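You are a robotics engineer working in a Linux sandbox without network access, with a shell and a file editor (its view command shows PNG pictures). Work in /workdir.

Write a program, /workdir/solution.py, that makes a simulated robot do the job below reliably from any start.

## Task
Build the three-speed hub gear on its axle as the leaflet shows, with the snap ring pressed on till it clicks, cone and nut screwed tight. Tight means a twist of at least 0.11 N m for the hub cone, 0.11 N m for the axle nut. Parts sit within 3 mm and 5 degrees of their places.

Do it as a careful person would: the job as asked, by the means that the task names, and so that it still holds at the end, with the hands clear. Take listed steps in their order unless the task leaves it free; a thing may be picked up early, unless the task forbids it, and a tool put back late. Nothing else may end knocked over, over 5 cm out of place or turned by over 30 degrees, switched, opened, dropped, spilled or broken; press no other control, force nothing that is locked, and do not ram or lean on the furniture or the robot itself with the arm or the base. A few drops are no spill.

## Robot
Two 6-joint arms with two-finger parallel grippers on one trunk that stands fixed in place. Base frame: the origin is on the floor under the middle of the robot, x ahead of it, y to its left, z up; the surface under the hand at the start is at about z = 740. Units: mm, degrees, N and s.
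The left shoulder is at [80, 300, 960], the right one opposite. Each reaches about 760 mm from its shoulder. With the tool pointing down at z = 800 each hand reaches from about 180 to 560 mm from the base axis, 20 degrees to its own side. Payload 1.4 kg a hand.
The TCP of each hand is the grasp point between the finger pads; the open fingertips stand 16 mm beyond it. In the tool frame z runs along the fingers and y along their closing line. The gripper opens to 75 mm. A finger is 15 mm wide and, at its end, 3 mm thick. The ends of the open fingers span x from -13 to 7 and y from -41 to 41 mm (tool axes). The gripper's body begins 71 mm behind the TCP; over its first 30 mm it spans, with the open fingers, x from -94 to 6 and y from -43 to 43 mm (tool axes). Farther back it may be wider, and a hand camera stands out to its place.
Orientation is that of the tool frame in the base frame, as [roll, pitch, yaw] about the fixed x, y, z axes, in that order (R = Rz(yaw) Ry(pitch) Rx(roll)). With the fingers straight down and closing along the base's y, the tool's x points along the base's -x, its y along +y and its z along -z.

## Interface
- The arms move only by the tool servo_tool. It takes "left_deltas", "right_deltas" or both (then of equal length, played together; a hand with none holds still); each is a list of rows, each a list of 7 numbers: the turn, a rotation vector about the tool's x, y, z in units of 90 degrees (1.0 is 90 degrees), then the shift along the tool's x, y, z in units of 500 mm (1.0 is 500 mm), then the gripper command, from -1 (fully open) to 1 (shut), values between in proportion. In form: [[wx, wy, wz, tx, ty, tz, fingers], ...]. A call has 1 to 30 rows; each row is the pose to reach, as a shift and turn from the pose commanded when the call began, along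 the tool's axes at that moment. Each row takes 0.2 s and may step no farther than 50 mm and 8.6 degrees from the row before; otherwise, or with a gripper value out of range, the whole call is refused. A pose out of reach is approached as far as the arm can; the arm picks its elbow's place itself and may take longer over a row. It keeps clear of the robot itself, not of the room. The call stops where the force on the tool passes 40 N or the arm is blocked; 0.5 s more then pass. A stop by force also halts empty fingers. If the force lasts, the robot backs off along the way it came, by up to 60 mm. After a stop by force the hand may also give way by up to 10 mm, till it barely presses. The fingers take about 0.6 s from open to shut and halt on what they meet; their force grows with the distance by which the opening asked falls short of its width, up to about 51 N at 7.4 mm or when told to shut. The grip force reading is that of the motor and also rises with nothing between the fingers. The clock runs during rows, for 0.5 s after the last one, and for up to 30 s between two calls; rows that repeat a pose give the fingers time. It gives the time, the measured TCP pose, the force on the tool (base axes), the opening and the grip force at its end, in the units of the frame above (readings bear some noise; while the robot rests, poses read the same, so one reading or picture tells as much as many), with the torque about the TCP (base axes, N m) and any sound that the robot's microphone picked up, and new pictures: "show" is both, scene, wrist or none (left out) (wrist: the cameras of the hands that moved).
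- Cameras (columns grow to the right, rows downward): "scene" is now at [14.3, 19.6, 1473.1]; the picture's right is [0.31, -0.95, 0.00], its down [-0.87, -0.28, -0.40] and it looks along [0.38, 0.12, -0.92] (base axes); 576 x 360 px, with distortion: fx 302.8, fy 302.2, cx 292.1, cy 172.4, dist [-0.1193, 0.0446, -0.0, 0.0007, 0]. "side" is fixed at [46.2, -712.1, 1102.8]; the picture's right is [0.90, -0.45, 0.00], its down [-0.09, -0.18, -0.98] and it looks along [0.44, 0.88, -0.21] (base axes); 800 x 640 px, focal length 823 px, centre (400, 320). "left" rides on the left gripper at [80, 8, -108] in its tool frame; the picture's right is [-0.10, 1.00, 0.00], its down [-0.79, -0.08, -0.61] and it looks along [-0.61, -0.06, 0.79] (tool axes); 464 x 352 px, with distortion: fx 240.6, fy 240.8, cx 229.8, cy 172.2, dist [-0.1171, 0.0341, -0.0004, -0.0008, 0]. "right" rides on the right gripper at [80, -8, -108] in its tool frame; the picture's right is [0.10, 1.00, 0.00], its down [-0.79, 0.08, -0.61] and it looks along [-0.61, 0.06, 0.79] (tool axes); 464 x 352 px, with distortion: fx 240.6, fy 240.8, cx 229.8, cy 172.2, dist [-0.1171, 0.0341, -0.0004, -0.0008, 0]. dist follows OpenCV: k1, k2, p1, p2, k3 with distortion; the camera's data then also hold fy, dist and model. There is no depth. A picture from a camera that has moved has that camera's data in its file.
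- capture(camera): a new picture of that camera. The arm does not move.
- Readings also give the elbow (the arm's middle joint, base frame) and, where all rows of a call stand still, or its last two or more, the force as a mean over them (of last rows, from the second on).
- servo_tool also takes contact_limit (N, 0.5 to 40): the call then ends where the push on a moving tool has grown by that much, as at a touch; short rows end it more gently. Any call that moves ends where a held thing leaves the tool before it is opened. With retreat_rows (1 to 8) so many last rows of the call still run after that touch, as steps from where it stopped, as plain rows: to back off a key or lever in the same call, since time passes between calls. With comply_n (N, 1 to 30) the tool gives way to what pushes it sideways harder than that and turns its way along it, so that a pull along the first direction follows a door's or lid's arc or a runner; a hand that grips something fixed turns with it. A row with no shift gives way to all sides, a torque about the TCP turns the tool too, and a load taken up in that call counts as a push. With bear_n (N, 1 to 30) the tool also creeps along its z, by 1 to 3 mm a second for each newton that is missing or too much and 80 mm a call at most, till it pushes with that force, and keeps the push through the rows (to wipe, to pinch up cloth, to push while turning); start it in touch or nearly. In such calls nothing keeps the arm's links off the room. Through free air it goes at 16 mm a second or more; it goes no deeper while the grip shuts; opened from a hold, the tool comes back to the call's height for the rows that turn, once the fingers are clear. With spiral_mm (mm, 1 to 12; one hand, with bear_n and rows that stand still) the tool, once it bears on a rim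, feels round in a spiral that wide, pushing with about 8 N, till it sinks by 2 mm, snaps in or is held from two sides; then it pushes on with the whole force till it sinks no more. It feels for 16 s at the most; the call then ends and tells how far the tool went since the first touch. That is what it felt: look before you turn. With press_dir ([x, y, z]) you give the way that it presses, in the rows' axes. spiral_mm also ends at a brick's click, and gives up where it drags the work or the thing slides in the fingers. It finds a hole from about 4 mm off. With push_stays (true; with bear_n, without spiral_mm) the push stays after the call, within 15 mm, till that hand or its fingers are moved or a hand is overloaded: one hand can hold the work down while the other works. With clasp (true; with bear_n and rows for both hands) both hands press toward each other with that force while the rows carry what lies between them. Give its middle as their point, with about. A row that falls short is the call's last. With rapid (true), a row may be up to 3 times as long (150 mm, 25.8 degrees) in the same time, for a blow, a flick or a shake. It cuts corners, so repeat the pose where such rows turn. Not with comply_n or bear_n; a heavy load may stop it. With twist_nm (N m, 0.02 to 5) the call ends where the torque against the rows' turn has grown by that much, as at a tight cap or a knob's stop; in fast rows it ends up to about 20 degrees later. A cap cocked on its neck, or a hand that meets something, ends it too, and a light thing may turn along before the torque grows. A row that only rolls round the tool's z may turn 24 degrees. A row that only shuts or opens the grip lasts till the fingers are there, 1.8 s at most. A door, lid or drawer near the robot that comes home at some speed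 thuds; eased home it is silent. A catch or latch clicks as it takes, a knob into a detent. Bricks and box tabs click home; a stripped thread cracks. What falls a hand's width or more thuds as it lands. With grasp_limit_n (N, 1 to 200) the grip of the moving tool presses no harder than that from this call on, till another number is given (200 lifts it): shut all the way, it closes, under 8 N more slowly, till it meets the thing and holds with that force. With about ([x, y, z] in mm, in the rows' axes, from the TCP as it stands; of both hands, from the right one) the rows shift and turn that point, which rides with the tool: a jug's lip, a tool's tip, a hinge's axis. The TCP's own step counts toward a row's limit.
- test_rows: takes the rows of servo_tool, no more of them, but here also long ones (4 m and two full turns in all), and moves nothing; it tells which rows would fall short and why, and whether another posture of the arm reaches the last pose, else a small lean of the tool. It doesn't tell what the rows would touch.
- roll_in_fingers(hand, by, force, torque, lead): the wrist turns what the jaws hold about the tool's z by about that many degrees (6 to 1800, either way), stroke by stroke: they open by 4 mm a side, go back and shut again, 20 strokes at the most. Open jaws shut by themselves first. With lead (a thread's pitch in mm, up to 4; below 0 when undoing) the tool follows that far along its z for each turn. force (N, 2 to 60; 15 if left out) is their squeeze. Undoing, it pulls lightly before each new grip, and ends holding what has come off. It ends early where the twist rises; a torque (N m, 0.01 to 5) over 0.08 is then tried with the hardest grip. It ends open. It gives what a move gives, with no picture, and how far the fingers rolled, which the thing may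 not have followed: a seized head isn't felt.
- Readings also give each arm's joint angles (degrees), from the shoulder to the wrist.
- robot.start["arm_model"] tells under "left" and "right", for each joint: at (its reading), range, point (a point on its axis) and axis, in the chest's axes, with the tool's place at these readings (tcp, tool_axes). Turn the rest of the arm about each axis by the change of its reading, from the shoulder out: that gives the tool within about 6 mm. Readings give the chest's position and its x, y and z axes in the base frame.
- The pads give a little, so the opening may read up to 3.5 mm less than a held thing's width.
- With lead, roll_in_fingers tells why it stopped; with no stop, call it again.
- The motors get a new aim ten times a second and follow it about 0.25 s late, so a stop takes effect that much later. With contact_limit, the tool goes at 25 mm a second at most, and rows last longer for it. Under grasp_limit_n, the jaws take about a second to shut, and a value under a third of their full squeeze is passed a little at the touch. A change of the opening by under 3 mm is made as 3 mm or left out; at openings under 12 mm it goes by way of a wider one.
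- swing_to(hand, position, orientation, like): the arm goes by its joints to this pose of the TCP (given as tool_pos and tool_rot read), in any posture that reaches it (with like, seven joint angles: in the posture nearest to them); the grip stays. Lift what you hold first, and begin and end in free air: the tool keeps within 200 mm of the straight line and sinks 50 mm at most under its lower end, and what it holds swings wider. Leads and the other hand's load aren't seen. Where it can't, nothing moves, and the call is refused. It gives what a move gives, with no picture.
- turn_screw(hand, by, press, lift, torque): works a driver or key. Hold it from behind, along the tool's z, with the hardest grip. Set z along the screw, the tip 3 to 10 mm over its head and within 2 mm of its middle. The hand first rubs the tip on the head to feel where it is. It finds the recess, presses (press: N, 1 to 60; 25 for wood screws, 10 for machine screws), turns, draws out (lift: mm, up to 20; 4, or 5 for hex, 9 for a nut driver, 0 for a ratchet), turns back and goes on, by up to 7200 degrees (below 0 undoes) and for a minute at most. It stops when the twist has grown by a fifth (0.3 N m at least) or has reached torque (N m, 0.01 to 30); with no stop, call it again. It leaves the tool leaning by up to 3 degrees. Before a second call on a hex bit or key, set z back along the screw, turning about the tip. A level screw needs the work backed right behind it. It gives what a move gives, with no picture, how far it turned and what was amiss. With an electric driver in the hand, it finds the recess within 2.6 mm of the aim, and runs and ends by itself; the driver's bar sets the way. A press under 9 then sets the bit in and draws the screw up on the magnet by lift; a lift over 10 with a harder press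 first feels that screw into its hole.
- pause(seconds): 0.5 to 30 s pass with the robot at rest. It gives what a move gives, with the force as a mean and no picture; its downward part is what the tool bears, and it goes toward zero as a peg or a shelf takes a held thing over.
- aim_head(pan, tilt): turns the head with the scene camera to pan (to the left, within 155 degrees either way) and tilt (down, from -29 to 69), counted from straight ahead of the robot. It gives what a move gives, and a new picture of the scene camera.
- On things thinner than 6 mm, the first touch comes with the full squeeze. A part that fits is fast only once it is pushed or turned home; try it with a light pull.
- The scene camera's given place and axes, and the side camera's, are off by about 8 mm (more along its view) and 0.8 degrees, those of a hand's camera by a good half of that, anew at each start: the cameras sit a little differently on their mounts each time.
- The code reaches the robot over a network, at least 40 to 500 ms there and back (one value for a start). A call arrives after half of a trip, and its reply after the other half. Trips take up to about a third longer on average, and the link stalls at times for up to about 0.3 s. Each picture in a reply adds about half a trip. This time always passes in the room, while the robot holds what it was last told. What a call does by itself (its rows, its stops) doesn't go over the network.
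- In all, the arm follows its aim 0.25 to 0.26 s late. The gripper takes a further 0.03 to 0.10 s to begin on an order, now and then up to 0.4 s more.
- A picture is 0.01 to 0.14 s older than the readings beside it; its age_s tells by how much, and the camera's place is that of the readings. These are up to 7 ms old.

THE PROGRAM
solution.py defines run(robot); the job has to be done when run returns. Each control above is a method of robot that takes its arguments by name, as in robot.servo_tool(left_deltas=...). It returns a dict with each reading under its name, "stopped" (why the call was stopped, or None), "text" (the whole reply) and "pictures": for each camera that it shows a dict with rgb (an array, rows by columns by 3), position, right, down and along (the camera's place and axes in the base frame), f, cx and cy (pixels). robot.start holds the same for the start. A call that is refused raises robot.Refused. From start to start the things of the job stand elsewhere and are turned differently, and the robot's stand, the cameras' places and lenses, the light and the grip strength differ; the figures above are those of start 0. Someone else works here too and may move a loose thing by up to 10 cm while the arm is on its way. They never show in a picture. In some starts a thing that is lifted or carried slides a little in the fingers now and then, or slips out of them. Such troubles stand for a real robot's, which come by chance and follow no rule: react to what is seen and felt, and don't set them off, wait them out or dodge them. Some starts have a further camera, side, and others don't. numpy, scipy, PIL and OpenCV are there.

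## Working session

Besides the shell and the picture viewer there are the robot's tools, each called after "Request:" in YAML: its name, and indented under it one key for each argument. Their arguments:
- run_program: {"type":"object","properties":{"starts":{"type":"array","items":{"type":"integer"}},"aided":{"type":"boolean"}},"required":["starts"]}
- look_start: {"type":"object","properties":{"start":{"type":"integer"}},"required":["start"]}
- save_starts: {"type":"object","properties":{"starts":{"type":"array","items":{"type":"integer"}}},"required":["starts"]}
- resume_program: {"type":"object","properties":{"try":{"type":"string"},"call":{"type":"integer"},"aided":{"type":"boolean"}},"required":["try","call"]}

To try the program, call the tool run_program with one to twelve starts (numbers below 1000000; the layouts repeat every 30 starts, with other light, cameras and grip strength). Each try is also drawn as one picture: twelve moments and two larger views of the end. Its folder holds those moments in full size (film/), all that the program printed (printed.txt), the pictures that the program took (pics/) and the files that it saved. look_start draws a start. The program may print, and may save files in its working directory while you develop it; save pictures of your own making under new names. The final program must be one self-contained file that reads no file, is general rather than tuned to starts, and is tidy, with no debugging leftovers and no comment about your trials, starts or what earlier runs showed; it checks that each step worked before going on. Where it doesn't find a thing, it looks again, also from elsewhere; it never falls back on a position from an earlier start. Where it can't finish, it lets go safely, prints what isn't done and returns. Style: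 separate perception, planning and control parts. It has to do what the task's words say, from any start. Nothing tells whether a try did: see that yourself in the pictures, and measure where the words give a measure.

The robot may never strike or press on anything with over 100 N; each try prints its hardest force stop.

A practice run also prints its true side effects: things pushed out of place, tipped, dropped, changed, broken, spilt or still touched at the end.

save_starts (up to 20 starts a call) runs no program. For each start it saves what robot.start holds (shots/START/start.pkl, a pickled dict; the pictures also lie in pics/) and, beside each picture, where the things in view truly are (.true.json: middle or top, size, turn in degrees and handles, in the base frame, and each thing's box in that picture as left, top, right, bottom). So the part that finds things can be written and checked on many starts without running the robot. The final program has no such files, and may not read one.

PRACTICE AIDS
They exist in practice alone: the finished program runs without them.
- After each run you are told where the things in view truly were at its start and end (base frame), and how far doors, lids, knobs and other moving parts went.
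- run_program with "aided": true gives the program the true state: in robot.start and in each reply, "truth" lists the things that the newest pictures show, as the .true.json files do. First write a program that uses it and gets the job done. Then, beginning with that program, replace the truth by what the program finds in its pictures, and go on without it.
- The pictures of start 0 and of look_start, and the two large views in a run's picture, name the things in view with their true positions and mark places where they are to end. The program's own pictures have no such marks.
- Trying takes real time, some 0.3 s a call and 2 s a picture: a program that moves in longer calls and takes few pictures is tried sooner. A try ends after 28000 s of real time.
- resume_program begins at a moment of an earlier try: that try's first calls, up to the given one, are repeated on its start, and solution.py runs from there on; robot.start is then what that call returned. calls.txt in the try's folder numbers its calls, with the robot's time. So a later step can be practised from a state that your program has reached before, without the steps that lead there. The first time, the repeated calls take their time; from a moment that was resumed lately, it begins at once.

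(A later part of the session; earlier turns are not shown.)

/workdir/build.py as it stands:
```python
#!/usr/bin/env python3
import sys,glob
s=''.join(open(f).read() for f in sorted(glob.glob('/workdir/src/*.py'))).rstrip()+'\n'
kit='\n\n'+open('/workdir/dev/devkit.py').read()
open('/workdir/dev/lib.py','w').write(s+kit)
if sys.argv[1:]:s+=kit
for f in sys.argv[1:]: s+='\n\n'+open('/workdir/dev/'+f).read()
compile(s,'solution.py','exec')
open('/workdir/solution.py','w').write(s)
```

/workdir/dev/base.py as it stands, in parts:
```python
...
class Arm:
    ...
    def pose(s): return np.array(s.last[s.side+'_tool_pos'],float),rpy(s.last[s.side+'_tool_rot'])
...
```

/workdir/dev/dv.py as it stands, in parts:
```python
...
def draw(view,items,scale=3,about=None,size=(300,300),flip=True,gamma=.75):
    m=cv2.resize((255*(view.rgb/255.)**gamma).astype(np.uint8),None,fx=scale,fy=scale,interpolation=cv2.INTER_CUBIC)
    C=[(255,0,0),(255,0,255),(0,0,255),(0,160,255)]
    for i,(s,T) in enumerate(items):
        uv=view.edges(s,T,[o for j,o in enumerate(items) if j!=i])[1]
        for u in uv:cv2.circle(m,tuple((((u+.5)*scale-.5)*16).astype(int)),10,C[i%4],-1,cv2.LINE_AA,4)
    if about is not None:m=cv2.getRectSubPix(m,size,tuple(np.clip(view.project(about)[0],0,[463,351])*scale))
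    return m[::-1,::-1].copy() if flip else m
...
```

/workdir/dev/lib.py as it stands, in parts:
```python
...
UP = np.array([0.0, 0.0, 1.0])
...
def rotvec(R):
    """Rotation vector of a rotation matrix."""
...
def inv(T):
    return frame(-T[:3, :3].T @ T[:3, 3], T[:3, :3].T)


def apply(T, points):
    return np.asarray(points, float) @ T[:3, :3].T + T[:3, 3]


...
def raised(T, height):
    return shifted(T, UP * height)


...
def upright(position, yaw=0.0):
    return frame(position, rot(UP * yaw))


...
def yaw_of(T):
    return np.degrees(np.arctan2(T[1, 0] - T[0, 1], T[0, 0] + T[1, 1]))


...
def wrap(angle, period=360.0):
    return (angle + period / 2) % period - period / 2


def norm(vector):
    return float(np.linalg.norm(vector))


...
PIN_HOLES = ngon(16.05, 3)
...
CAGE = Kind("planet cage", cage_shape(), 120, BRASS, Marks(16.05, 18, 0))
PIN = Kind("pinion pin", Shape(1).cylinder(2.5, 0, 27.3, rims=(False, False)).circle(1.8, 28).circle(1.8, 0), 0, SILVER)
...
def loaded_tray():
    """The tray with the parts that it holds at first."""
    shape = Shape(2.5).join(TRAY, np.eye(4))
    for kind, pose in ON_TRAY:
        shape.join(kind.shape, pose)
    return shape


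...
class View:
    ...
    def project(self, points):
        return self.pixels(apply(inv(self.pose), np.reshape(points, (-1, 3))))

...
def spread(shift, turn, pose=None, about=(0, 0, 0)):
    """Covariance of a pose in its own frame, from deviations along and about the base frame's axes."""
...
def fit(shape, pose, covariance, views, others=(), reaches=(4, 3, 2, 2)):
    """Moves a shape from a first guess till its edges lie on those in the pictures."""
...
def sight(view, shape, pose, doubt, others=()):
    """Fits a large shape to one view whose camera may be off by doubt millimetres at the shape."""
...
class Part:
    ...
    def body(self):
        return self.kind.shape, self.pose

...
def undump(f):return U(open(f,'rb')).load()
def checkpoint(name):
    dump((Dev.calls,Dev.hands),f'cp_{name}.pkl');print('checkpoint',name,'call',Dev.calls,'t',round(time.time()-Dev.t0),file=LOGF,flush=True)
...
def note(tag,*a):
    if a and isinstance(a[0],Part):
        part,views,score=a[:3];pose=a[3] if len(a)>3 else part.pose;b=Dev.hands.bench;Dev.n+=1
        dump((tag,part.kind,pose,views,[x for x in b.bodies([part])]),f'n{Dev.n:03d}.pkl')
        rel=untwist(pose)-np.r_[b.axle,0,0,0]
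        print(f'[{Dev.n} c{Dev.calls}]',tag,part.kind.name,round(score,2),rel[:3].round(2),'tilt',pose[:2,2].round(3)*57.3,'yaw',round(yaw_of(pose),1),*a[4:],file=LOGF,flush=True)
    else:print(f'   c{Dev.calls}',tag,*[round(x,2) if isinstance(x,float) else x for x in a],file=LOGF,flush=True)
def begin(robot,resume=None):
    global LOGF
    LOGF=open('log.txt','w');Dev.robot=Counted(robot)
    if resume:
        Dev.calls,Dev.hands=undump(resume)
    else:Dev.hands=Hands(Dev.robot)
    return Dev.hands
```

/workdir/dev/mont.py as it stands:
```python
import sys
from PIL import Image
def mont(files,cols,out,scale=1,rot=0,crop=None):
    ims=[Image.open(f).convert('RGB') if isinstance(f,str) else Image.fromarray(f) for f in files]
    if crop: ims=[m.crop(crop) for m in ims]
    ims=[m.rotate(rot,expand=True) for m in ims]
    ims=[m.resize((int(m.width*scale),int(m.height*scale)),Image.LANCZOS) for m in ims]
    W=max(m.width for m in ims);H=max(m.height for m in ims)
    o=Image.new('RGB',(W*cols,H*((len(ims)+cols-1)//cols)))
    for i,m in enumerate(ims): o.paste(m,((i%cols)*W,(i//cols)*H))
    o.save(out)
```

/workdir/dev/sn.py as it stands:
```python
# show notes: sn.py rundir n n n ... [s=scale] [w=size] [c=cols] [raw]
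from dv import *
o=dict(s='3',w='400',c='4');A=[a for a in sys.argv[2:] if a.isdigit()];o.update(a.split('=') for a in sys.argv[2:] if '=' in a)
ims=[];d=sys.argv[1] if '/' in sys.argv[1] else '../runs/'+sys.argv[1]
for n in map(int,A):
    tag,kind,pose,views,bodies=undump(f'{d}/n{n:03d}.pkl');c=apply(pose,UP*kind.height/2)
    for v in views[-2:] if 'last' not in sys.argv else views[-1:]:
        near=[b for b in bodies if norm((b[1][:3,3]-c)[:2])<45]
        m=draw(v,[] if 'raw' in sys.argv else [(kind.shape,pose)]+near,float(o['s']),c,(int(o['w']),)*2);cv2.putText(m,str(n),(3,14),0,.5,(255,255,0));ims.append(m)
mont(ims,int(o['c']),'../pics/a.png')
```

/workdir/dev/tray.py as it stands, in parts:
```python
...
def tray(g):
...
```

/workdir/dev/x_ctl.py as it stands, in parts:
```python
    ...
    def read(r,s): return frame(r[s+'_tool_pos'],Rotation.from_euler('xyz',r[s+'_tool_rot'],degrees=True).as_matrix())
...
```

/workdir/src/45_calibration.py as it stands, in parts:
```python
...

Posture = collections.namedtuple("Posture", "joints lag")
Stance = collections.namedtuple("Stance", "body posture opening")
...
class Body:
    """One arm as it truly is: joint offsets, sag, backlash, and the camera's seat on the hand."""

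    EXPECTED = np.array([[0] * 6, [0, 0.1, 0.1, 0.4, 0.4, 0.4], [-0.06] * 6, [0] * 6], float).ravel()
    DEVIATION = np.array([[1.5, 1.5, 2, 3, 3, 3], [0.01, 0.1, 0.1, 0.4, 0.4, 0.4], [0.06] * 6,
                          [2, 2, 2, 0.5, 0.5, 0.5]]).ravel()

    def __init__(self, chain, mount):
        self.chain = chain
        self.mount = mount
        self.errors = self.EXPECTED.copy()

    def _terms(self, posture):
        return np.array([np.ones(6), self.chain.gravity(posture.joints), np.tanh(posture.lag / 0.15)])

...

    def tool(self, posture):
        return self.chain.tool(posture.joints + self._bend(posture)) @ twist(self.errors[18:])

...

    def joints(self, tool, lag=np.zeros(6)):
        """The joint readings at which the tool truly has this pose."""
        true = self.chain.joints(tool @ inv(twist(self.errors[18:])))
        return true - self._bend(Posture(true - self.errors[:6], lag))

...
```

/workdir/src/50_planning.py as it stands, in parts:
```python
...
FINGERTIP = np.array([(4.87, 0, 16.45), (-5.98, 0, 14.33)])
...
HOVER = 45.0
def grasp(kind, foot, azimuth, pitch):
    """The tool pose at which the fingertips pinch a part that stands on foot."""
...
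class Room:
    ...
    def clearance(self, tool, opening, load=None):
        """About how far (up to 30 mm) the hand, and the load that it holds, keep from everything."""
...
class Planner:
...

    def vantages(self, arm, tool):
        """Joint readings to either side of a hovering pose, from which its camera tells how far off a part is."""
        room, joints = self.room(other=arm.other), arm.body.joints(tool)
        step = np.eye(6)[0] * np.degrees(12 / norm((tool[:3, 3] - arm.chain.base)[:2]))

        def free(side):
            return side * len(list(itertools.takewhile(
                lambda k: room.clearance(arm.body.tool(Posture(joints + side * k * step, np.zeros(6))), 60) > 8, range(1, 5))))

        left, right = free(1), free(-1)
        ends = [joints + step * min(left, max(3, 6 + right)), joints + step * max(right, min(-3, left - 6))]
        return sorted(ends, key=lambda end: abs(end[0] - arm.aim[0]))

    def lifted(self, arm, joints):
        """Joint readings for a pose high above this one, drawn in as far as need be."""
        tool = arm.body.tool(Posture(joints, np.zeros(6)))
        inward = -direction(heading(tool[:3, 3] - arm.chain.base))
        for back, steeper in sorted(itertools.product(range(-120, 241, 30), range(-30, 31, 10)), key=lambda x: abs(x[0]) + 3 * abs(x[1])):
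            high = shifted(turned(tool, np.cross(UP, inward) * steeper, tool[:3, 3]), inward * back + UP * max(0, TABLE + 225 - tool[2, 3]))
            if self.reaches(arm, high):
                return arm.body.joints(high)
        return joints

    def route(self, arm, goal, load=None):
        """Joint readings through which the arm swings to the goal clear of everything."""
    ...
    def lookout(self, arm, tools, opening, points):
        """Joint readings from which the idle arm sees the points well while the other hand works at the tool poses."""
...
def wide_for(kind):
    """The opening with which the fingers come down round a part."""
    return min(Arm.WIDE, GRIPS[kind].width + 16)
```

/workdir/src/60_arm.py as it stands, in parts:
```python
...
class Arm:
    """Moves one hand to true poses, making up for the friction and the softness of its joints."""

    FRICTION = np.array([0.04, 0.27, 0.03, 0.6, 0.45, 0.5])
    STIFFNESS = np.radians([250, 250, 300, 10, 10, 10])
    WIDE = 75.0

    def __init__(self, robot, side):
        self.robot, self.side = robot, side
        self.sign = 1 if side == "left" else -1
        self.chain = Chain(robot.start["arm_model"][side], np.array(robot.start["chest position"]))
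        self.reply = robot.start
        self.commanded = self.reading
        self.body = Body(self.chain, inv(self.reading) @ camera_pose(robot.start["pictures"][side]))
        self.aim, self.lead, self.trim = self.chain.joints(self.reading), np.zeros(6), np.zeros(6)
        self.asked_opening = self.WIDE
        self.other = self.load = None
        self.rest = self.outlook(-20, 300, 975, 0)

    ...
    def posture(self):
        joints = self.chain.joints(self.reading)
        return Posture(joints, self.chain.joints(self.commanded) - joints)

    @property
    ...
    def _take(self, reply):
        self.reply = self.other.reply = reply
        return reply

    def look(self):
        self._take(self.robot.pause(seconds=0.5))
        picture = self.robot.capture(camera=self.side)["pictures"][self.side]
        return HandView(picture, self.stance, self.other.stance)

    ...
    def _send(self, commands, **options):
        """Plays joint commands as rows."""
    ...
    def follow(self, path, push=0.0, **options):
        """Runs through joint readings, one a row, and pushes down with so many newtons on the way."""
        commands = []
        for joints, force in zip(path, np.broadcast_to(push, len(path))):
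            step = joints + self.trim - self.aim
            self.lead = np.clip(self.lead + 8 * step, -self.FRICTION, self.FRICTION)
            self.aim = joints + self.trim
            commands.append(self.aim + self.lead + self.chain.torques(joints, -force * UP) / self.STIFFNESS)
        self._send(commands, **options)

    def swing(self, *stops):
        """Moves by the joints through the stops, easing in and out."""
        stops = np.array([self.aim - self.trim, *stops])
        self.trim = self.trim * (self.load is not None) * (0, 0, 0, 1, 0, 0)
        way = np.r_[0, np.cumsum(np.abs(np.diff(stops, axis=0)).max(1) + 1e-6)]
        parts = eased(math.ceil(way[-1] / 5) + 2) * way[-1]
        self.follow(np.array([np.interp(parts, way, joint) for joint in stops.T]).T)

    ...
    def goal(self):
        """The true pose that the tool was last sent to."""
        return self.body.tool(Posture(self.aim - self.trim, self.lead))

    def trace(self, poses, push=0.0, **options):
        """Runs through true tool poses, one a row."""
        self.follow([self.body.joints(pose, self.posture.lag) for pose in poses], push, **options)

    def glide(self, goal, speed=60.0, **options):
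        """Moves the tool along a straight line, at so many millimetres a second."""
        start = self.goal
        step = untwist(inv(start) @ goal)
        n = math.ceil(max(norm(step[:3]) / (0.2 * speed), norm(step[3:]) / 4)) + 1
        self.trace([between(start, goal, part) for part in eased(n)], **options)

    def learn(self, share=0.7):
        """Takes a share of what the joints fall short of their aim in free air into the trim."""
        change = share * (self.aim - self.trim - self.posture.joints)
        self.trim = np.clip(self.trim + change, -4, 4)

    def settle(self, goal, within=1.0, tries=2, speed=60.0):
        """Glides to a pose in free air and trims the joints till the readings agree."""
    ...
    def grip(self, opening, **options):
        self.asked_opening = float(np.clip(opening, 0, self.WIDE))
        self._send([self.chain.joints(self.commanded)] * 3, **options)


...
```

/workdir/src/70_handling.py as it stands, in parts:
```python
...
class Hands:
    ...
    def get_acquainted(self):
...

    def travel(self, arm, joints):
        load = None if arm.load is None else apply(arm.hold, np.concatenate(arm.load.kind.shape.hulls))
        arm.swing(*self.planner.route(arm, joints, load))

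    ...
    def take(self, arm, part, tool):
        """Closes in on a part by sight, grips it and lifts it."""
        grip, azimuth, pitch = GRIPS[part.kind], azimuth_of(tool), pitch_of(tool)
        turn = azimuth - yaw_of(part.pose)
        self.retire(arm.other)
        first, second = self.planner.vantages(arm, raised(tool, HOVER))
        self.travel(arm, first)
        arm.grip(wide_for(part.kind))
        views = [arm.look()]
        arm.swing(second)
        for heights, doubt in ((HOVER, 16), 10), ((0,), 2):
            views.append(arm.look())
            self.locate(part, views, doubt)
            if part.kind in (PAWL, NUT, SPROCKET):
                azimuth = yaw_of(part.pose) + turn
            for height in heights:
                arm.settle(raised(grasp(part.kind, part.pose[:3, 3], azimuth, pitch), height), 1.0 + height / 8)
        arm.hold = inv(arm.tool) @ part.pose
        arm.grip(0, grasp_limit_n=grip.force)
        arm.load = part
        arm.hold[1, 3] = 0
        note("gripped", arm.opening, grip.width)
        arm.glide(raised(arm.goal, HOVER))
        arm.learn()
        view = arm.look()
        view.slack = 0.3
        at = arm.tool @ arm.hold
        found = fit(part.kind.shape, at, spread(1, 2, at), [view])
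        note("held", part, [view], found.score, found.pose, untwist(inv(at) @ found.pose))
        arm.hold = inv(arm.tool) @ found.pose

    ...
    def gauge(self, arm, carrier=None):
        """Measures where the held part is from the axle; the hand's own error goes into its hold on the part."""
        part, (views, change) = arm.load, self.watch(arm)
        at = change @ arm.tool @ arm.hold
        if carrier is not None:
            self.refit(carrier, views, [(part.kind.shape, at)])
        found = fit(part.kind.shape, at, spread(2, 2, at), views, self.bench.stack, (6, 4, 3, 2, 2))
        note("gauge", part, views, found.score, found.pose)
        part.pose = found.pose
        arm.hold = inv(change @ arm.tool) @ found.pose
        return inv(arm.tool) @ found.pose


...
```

```bash
cd /workdir
python3 - <<'E'
p='src/45_calibration.py';s=open(p).read()
s=s.replace('"joints lag"','"joints play"').replace("np.tanh(posture.lag / 0.15)])","posture.play])")
s=s.replace("[0, 0.1, 0.1, 0.4, 0.4, 0.4], [-0.06] * 6, [0] * 6]","[0, 0.1, 0.1, 0.4, 0.4, 0.4], -BACKLASH, [0] * 6]").replace("[0.06] * 6,\n","[0.04] * 6,\n")
s=s.replace('''    def tool(self, posture):
        return''','''    def tool_at(self, joints):
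        return self.tool(Posture(joints, np.zeros(6)))

    def tool(self, posture):
        return''')
s=s.replace('''    def joints(self, tool, lag=np.zeros(6)):
        """The joint readings at which the tool truly has this pose."""''','''    def joints(self, tool):
        """The joint readings at which the tool truly has this pose, with each joint amid its backlash."""''').replace("self.errors[:6], lag))","self.errors[:6], np.zeros(6)))")
s=s.replace('''Posture = collections.namedtuple("Posture", "joints play")
''','''BACKLASH = np.array([0.11, 0.05, 0.04, 0.06, 0.08, 0.07])
Posture = collections.namedtuple("Posture", "joints play")
Posture.__doc__ = "Joint readings, and where (-1 to 1) each motor stands within its backlash."
''')
open(p,'w').write(s)
p='src/50_planning.py';s=open(p).read()
s=s.replace("arm.body.tool(Posture(joints, np.zeros(6)))","arm.body.tool_at(joints)")
a=s.index("    def vantages(");b=s.index("    def lifted(")
s=s[:a]+'''    def vantage(self, arm, joints):
        """The swivel (in joint readings) to a place beside a hovering hand, from where its camera gains depth."""
        room = self.room(other=arm.other)
        step = np.eye(6)[0] * np.degrees(10 / norm((arm.body.tool_at(joints)[:3, 3] - arm.chain.base)[:2]))

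        def free(side):
            steps = (joints + side * k * step for k in range(1, 10))
            return len(list(itertools.takewhile(lambda q: room.clearance(arm.body.tool_at(q), 60) > 8, steps)))

        near = np.sign(arm.aim[0] - joints[0])
        side = max((near, -near), key=free)
        return side * free(side) * step

'''+s[b:]
open(p,'w').write(s)
p='src/60_arm.py';s=open(p).read()
s=s.replace("FRICTION = np.array([0.04, 0.27, 0.03, 0.6, 0.45, 0.5])","LOST_MOTION = np.array([0.03, 0.26, 0.02, 0.58, 0.45, 0.5]) + BACKLASH").replace("self.FRICTION","self.LOST_MOTION")
s=s.replace('''        self.asked_opening = self.WIDE
''','''        self.play = np.zeros(6)
        self.asked_opening = self.WIDE
''')
s=s.replace('''        joints = self.chain.joints(self.reading)
        return Posture(joints, self.chain.joints(self.commanded) - joints)
''','''        return Posture(self.chain.joints(self.reading), self.play)
''')
s=s.replace('''        self.reply = self.other.reply = reply
        return reply
''','''        before = self.posture.joints
        self.reply = self.other.reply = reply
        self.play = np.clip(self.play + (self.posture.joints - before) / BACKLASH, -1, 1)
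        return reply
''')
s=s.replace('''        commands = []
        for joints, force''','''        commands, run = [], np.zeros(6)
        for joints, force''')
s=s.replace('''            self.aim = joints + self.trim
''','''            self.aim, run = joints + self.trim, np.where(step * run < 0, step, run + step)
''')
s=s.replace('''        self._send(commands, **options)
''','''        self._send(commands, **options)
        self.play = np.where(np.abs(run) > 0.8, np.sign(run), self.play)
''')
s=s.replace("self.body.tool(Posture(self.aim - self.trim, self.lead))","self.body.tool_at(self.aim - self.trim)").replace("self.body.joints(pose, self.posture.lag)","self.body.joints(pose)")
s=s.replace("(self.aim - self.trim - self.posture.joints)","(self.aim - self.trim - self.body.joints(self.tool))")
open(p,'w').write(s)
p='src/70_handling.py';s=open(p).read()
s=s.replace('''        first, second = self.planner.vantages(arm, raised(tool, HOVER))
        self.travel(arm, first)
        arm.grip(wide_for(part.kind))
        views = [arm.look()]
        arm.swing(second)
''','''        hover = arm.body.joints(raised(tool, HOVER))
        aside = self.planner.vantage(arm, hover)
        self.travel(arm, hover + aside, hover + 0.85 * aside)
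        arm.grip(wide_for(part.kind))
        views = [arm.look()]
        arm.swing(hover)
''')
s=s.replace('''    def travel(self, arm, joints):''','''    def travel(self, arm, joints, *onward):''').replace("self.planner.route(arm, joints, load))","self.planner.route(arm, joints, load), *onward)")
s=s.replace('''        found = fit(part.kind.shape, at, spread(2, 2, at), views, self.bench.stack, (6, 4, 3, 2, 2))
''','''        found = fit(part.kind.shape, at, in_fingers(arm.hold, part.kind), views, self.bench.stack, (6, 4, 3, 2, 2))
''')
s=s.replace("found = fit(part.kind.shape, at, spread(1, 2, at), [view])","found = fit(part.kind.shape, at, in_fingers(arm.hold, part.kind), [view])")
s+='''def in_fingers(hold, kind):
    """Covariance of a held part's pose: it may slide and swing between the pads, but hardly across them."""
    narrow = kind.radius < 8
    return spread((2, 0.15 if narrow else 0.6, 2), (0.5, 2, 0.5) if narrow else 2, hold, apply(inv(hold), FINGERTIP[0]))


'''
open(p,'w').write(s)
E
grep -n "lag" src/*.py; cat > dev/x1.py <<'E'
def run(robot):
    h=begin(robot);h.get_acquainted();checkpoint('seen');b=h.bench
    for a in h.arms:note('errors',a.body.errors.reshape(4,6)[1:3].ravel())
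    part=[p for p in b.loose if p.kind is CAGE][0];seat=upright(b.axle+UP*41.4)
    way=h.planner.way(part,seat,0,112,[47,45,49]);arm=way.arm
    h.take(arm,part,way.pick);b.loose.remove(part)
    seat=upright(seat[:3,3],yaw_of(way.place@arm.hold))
    h.travel(arm,arm.body.joints(raised(seat,125)@inv(arm.hold)))
    arm.other.grip(0)
    q=h.planner.lookout(arm.other,[raised(way.place,z) for z in(125,60,0)],55,np.array([b.axle+UP*z for z in(50,100,160)]))
    h.travel(arm.other,q)
    for z in(112,33,0):
        hold=h.gauge(arm);arm.settle(raised(seat,z)@inv(hold),.7,2 if z>30 else 0,30)
    h.gauge(arm)
    arm.grip(58);arm.load=None;arm.trim*=0;b.built.append(part);arm.glide(raised(arm.tool,70));checkpoint('cage')
    cage=part;arm.grip(20)
    part=b.on_tray[0];k=min(range(3),key=lambda k:abs(wrap(yaw_of(cage.pose)+120*k-150)));seat=upright(apply(cage.pose,np.r_[PIN_HOLES[k],5]))
    way=h.planner.way(part,seat,0,45,[44]);note('prior',part.pose[:3,3]-b.axle)
    h.take(arm,part,way.pick);b.on_tray.remove(part);checkpoint("pintaken")
    tool=grasp(PIN,seat[:3,3],yaw_of(cage.pose)+120*k-180,44);seat=upright(seat[:3,3],yaw_of(tool@arm.hold))
    h.travel(arm,arm.body.joints(raised(seat,111)@inv(arm.hold)));arm.glide(raised(seat,45)@inv(arm.hold))
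    q=h.planner.lookout(arm.other,[raised(tool,z) for z in(45,0)],5,np.array([b.axle+UP*z for z in(30,60,100)]))
    h.travel(arm.other,q)
    for z in(28,18,18):
        hold=h.gauge(arm,cage);seat[:2,3]=apply(cage.pose,np.r_[PIN_HOLES[k],5])[:2];note('seat',seat[:3,3]-b.axle,'hold',arm.hold[:3,3]);arm.settle(raised(seat,z)@inv(hold),.7,1,20)
    h.gauge(arm,cage);checkpoint('pinover')
E
./build.py x1.py
```

```text
(no output)
```

Request:
run_program:
  starts: [0]

```text
start 0: the program ran to its end; ended at 264 s after 172 calls; force stops 0; side effects: hub pin0 is still touched; picture: runs/023_start0/film.png
truly, at the start (base frame, mm): planet cage middle [369.0, 134.0, 749.0], turned -79.0 degrees; pinion pin middle [384.0, -37.0, 764.0], turned -88.0 degrees; planet pinion middle [455.0, 141.0, 745.0], turned 22.0 degrees; pinion pin middle [385.0, -77.0, 764.0], turned -88.0 degrees; planet pinion middle [498.0, 298.0, 745.0], turned 144.0 degrees; pinion pin middle [387.0, -117.0, 764.0], turned -88.0 degrees; planet pinion middle [307.0, 232.0, 745.0], turned 96.0 degrees; cage plate middle [441.0, -50.0, 762.0], turned -48.0 degrees; sliding clutch middle [444.0, 341.0, 749.0], turned 67.0 degrees; gear ring middle [308.0, 426.0, 760.0], turned -89.0 degrees; clutch spring middle [626.0, -198.0, 749.0], turned -124.0 degrees; pawl middle [251.0, -50.0, 747.0], turned -121.0 degrees; pawl middle [488.0, 14.0, 742.0], turned 155.0 degrees; ball ring middle [590.0, 136.0, 750.0], turned -142.0 degrees; sprocket driver middle [613.0, 18.0, 754.0], turned 65.0 degrees; sprocket middle [464.0, -134.0, 762.0], turned -78.0 degrees
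truly, at the end (base frame, mm): planet cage middle [458.0, 80.0, 791.0], turned -78.0 degrees; pinion pin middle [450.0, 87.0, 818.0], turned -91.0 degrees; planet pinion middle [455.0, 141.0, 745.0], turned 22.0 degrees; pinion pin middle [385.0, -77.0, 764.0], turned -88.0 degrees; planet pinion middle [498.0, 298.0, 745.0], turned 144.0 degrees; pinion pin middle [387.0, -117.0, 764.0], turned -88.0 degrees; planet pinion middle [307.0, 232.0, 745.0], turned 96.0 degrees; cage plate middle [441.0, -50.0, 762.0], turned -48.0 degrees; sliding clutch middle [444.0, 341.0, 749.0], turned 67.0 degrees; gear ring middle [308.0, 426.0, 760.0], turned -89.0 degrees; clutch spring middle [626.0, -198.0, 749.0], turned -124.0 degrees; pawl middle [251.0, -50.0, 747.0], turned -121.0 degrees; pawl middle [488.0, 14.0, 742.0], turned 155.0 degrees; ball ring middle [590.0, 136.0, 750.0], turned -142.0 degrees; sprocket driver middle [613.0, 18.0, 754.0], turned 65.0 degrees; sprocket middle [464.0, -134.0, 762.0], turned -78.0 degrees
```

```bash
cd /workdir; cat runs/023_start0/log.txt | cut -c1-200; cd dev; rm -f ../pics/a.png; python3 sn.py 023_start0 12 14 16 18 s=5 w=400
```

```text
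checkpoint seen call 82 t 56
   c82 errors [ 0.    0.05  0.11  0.78  0.56  0.4  -0.09 -0.05 -0.06 -0.08 -0.12 -0.02]
   c82 errors [ 0.    0.06  0.08  0.44  0.67  0.4  -0.1  -0.09  0.07 -0.05 -0.08  0.  ]
[1 c89] locate planet cage 0.72 [-88.26  55.11  -0.92] tilt [-0.23  0.17] yaw 10.9
[2 c94] locate planet cage 0.76 [-88.12  54.99  -0.79] tilt [-0.17  0.23] yaw 10.8
   c98 gripped 46.7 47.2
[3 c101] held planet cage 0.48 [-93.09  58.55  39.39] tilt [ 2.52 -1.89] yaw 10.8 [ 1.46 -1.45  0.81  1.43  0.74  0.06]
[4 c108] gauge planet cage 0.39 [  2.69  -1.97 157.97] tilt [ 0.23 -0.11] yaw 10.7
[5 c115] gauge planet cage 0.54 [ -3.99   2.07 159.29] tilt [-0.06  1.78] yaw 10.8
[6 c122] gauge planet cage 0.63 [ 1.22  1.14 74.6 ] tilt [-0.52 -0.92] yaw 10.5
[7 c127] gauge planet cage 0.64 [-0.07 -0.24 42.6 ] tilt [-0.34  0.17] yaw 10.8
checkpoint cage call 129 t 85
   c130 prior [ -76.68 -116.63   10.  ]
[8 c138] locate pinion pin 0.74 [ -81.59 -111.86   11.88] tilt [0.   0.06] yaw 1.2
[9 c142] locate pinion pin 0.77 [ -80.97 -112.14   12.35] tilt [0.06 0.17] yaw 1.1
   c146 gripped 3.9 5
[10 c149] held pinion pin 0.5 [ -79.99 -113.68   57.87] tilt [-0.23 -0.06] yaw 1.2 [ 0.93 -0.71 -0.64  0.17 -0.15 -0.01]
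checkpoint pintaken call 149 t 94
[11 c156] refit planet cage 0.75 [-0.05 -0.23 42.53] tilt [-0.23  0.11] yaw 11.5
[12 c156] gauge pinion pin 0.45 [-11.07  11.25  93.21] tilt [0.17 0.  ] yaw -1.4
   c156 seat [-10.71  11.8   47.51] hold [17.6  -0.16 31.12]
[13 c162] refit planet cage 0.75 [-0.02 -0.24 42.46] tilt [-0.17  0.11] yaw 11.7
[14 c162] gauge pinion pin 0.3 [-10.44  12.13  75.19] tilt [-0.34  0.06] yaw -1.8
   c162 seat [-10.7   11.76  47.51] hold [17.09 -0.21 31.32]
[15 c167] refit planet cage 0.77 [-0.03 -0.23 42.41] tilt [-0.11  0.11] yaw 11.4
[16 c167] gauge pinion pin 0.45 [-10.07  12.66  65.18] tilt [-0.06 -0.86] yaw -1.8
   c167 seat [-10.66  11.82  47.51] hold [17.25  0.08 31.28]
[17 c172] refit planet cage 0.75 [-0.02 -0.22 42.36] tilt [-0.11  0.06] yaw 11.3
[18 c172] gauge pinion pin 0.58 [-11.1   11.52  66.19] tilt [-0.11 -0.46] yaw -1.6
checkpoint pinover call 172 t 106
```

View /workdir/pics/a.png

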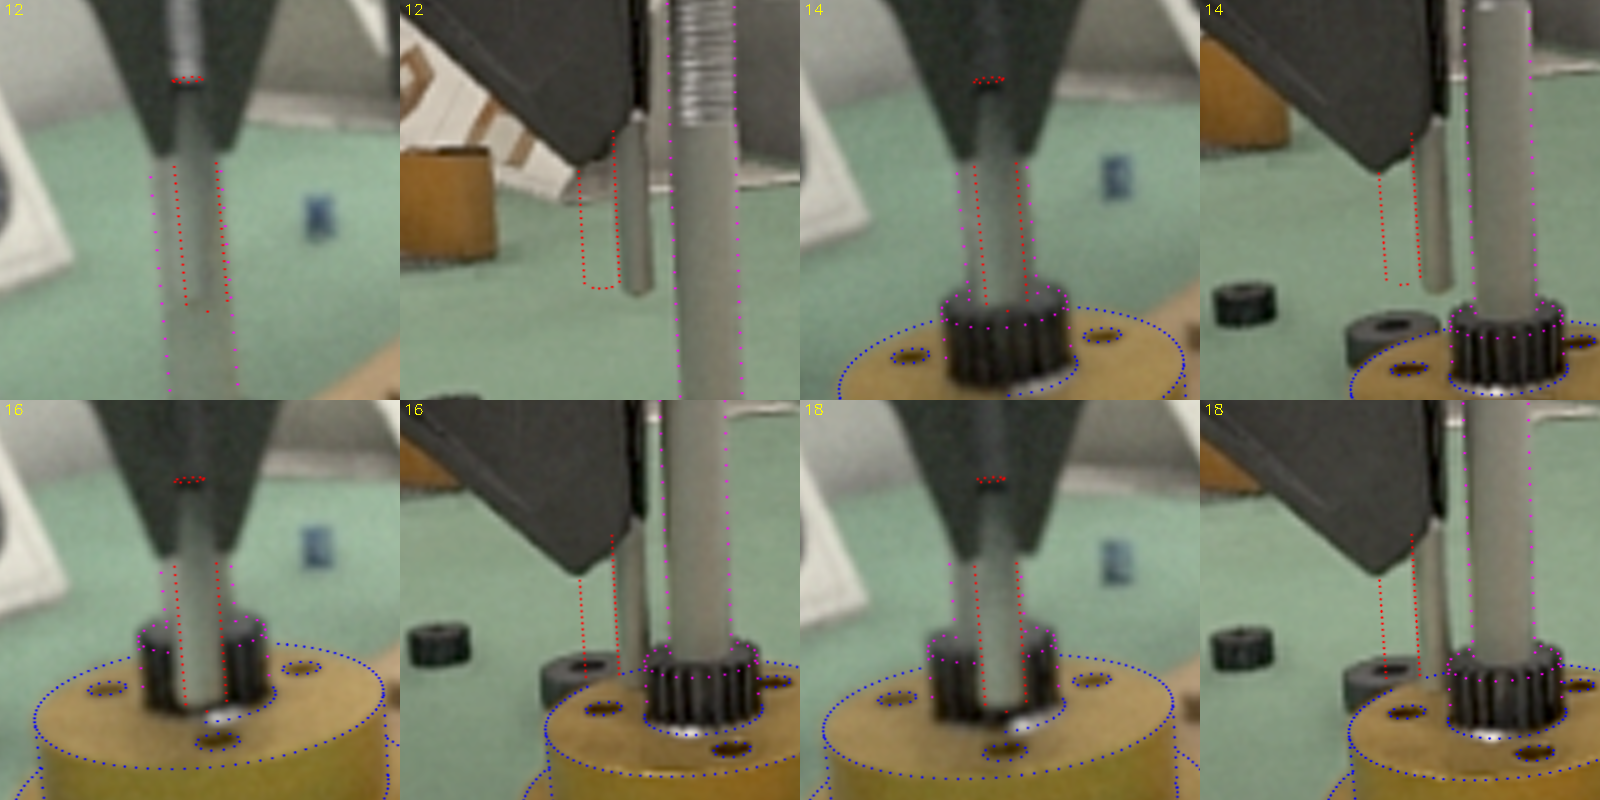

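```bash
cd /workdir/dev; cat > /tmp/a.py <<'E'
import sys;sys.path.insert(0,'/workdir/dev')
from dv import *
n,h=undump('../runs/023_start0/cp_cage.pkl');b=h.bench;tray=loaded_tray();ims=[]
tag,kind,pose,views,bodies=undump('../runs/023_start0/n009.pkl');prior=b.on_tray[0].pose
for v in views:
    f=sight(v,tray,b.tray,4);c=b.tray@inv(f.pose)
    print('j',v.own.posture.joints,v.own.posture.play,'score',round(f.score,2),'pin moved in cam axes',v.pose[:3,:3].T@(apply(inv(c),prior[:3,3])-prior[:3,3]),rotvec(c[:3,:3]),'px',v.project(prior[:3,3]+UP*20))
    ims.append(draw(v,[(tray,f.pose)],2));ims.append(draw(v,[(PIN.shape,inv(c)@prior),(PIN.shape,pose)],8,prior[:3,3]+UP*16,(300,704)))
cv2.imwrite('../pics/a.png',cv2.resize(np.vstack([np.hstack(ims[2*i:2*i+2]) for i in range(3)])[...,::-1],None,fx=.8,fy=.8))
print(views[0].focal,views[0].centre,views[0].distortion)
E
rm -f ../pics/a.png; python3 /tmp/a.py
```

```text
j [-55.56  26.28 104.85   5.17   0.52   1.69] [ 1.    1.    0.61 -0.9  -0.53 -0.44] score 0.57 pin moved in cam axes [ 1.54 -0.35 -1.09] [-0.04 -0.42 -0.24] px [[357.54  73.13]]
j [-46.08  26.47 104.58   4.84   0.28   1.52] [ 0.9   1.   -0.37 -1.   -1.   -1.  ] score 0.62 pin moved in cam axes [-0.79 -0.88 -0.83] [ 0.   -0.44 -0.03] px [[230.45  85.62]]
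j [-46.38  29.18 108.65  -1.74   0.13   1.39] [-1.    1.    1.   -1.   -0.94 -1.  ] score 0.58 pin moved in cam axes [ 0.17 -0.14  0.57] [ 0.07 -0.36 -0.1 ] px [[235.31 131.7 ]]
[240.6 240.8] [229.8 172.2] [-0.12  0.03 -0.   -0.    0.  ]
```

View /workdir/pics/a.png

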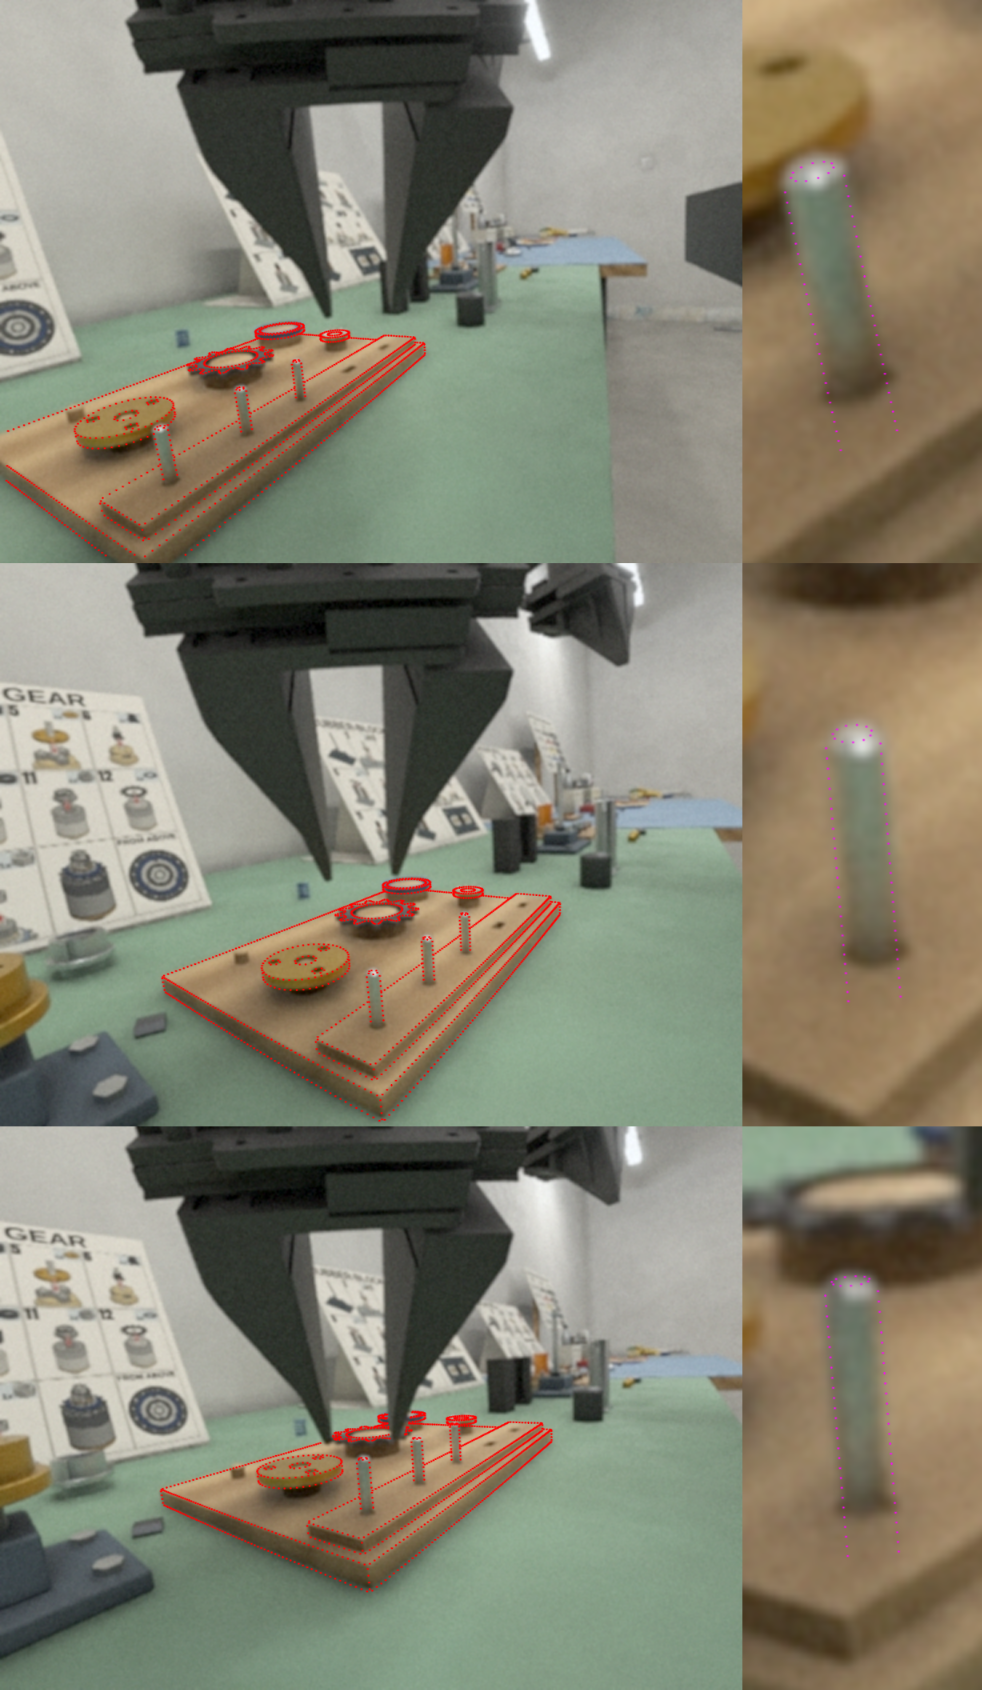

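```bash
cd /workdir/dev; rm -f ../pics/a.png; python3 sn.py 023_start0 3 4 5 s=3 w=400 c=5
```

```text
(no output)
```

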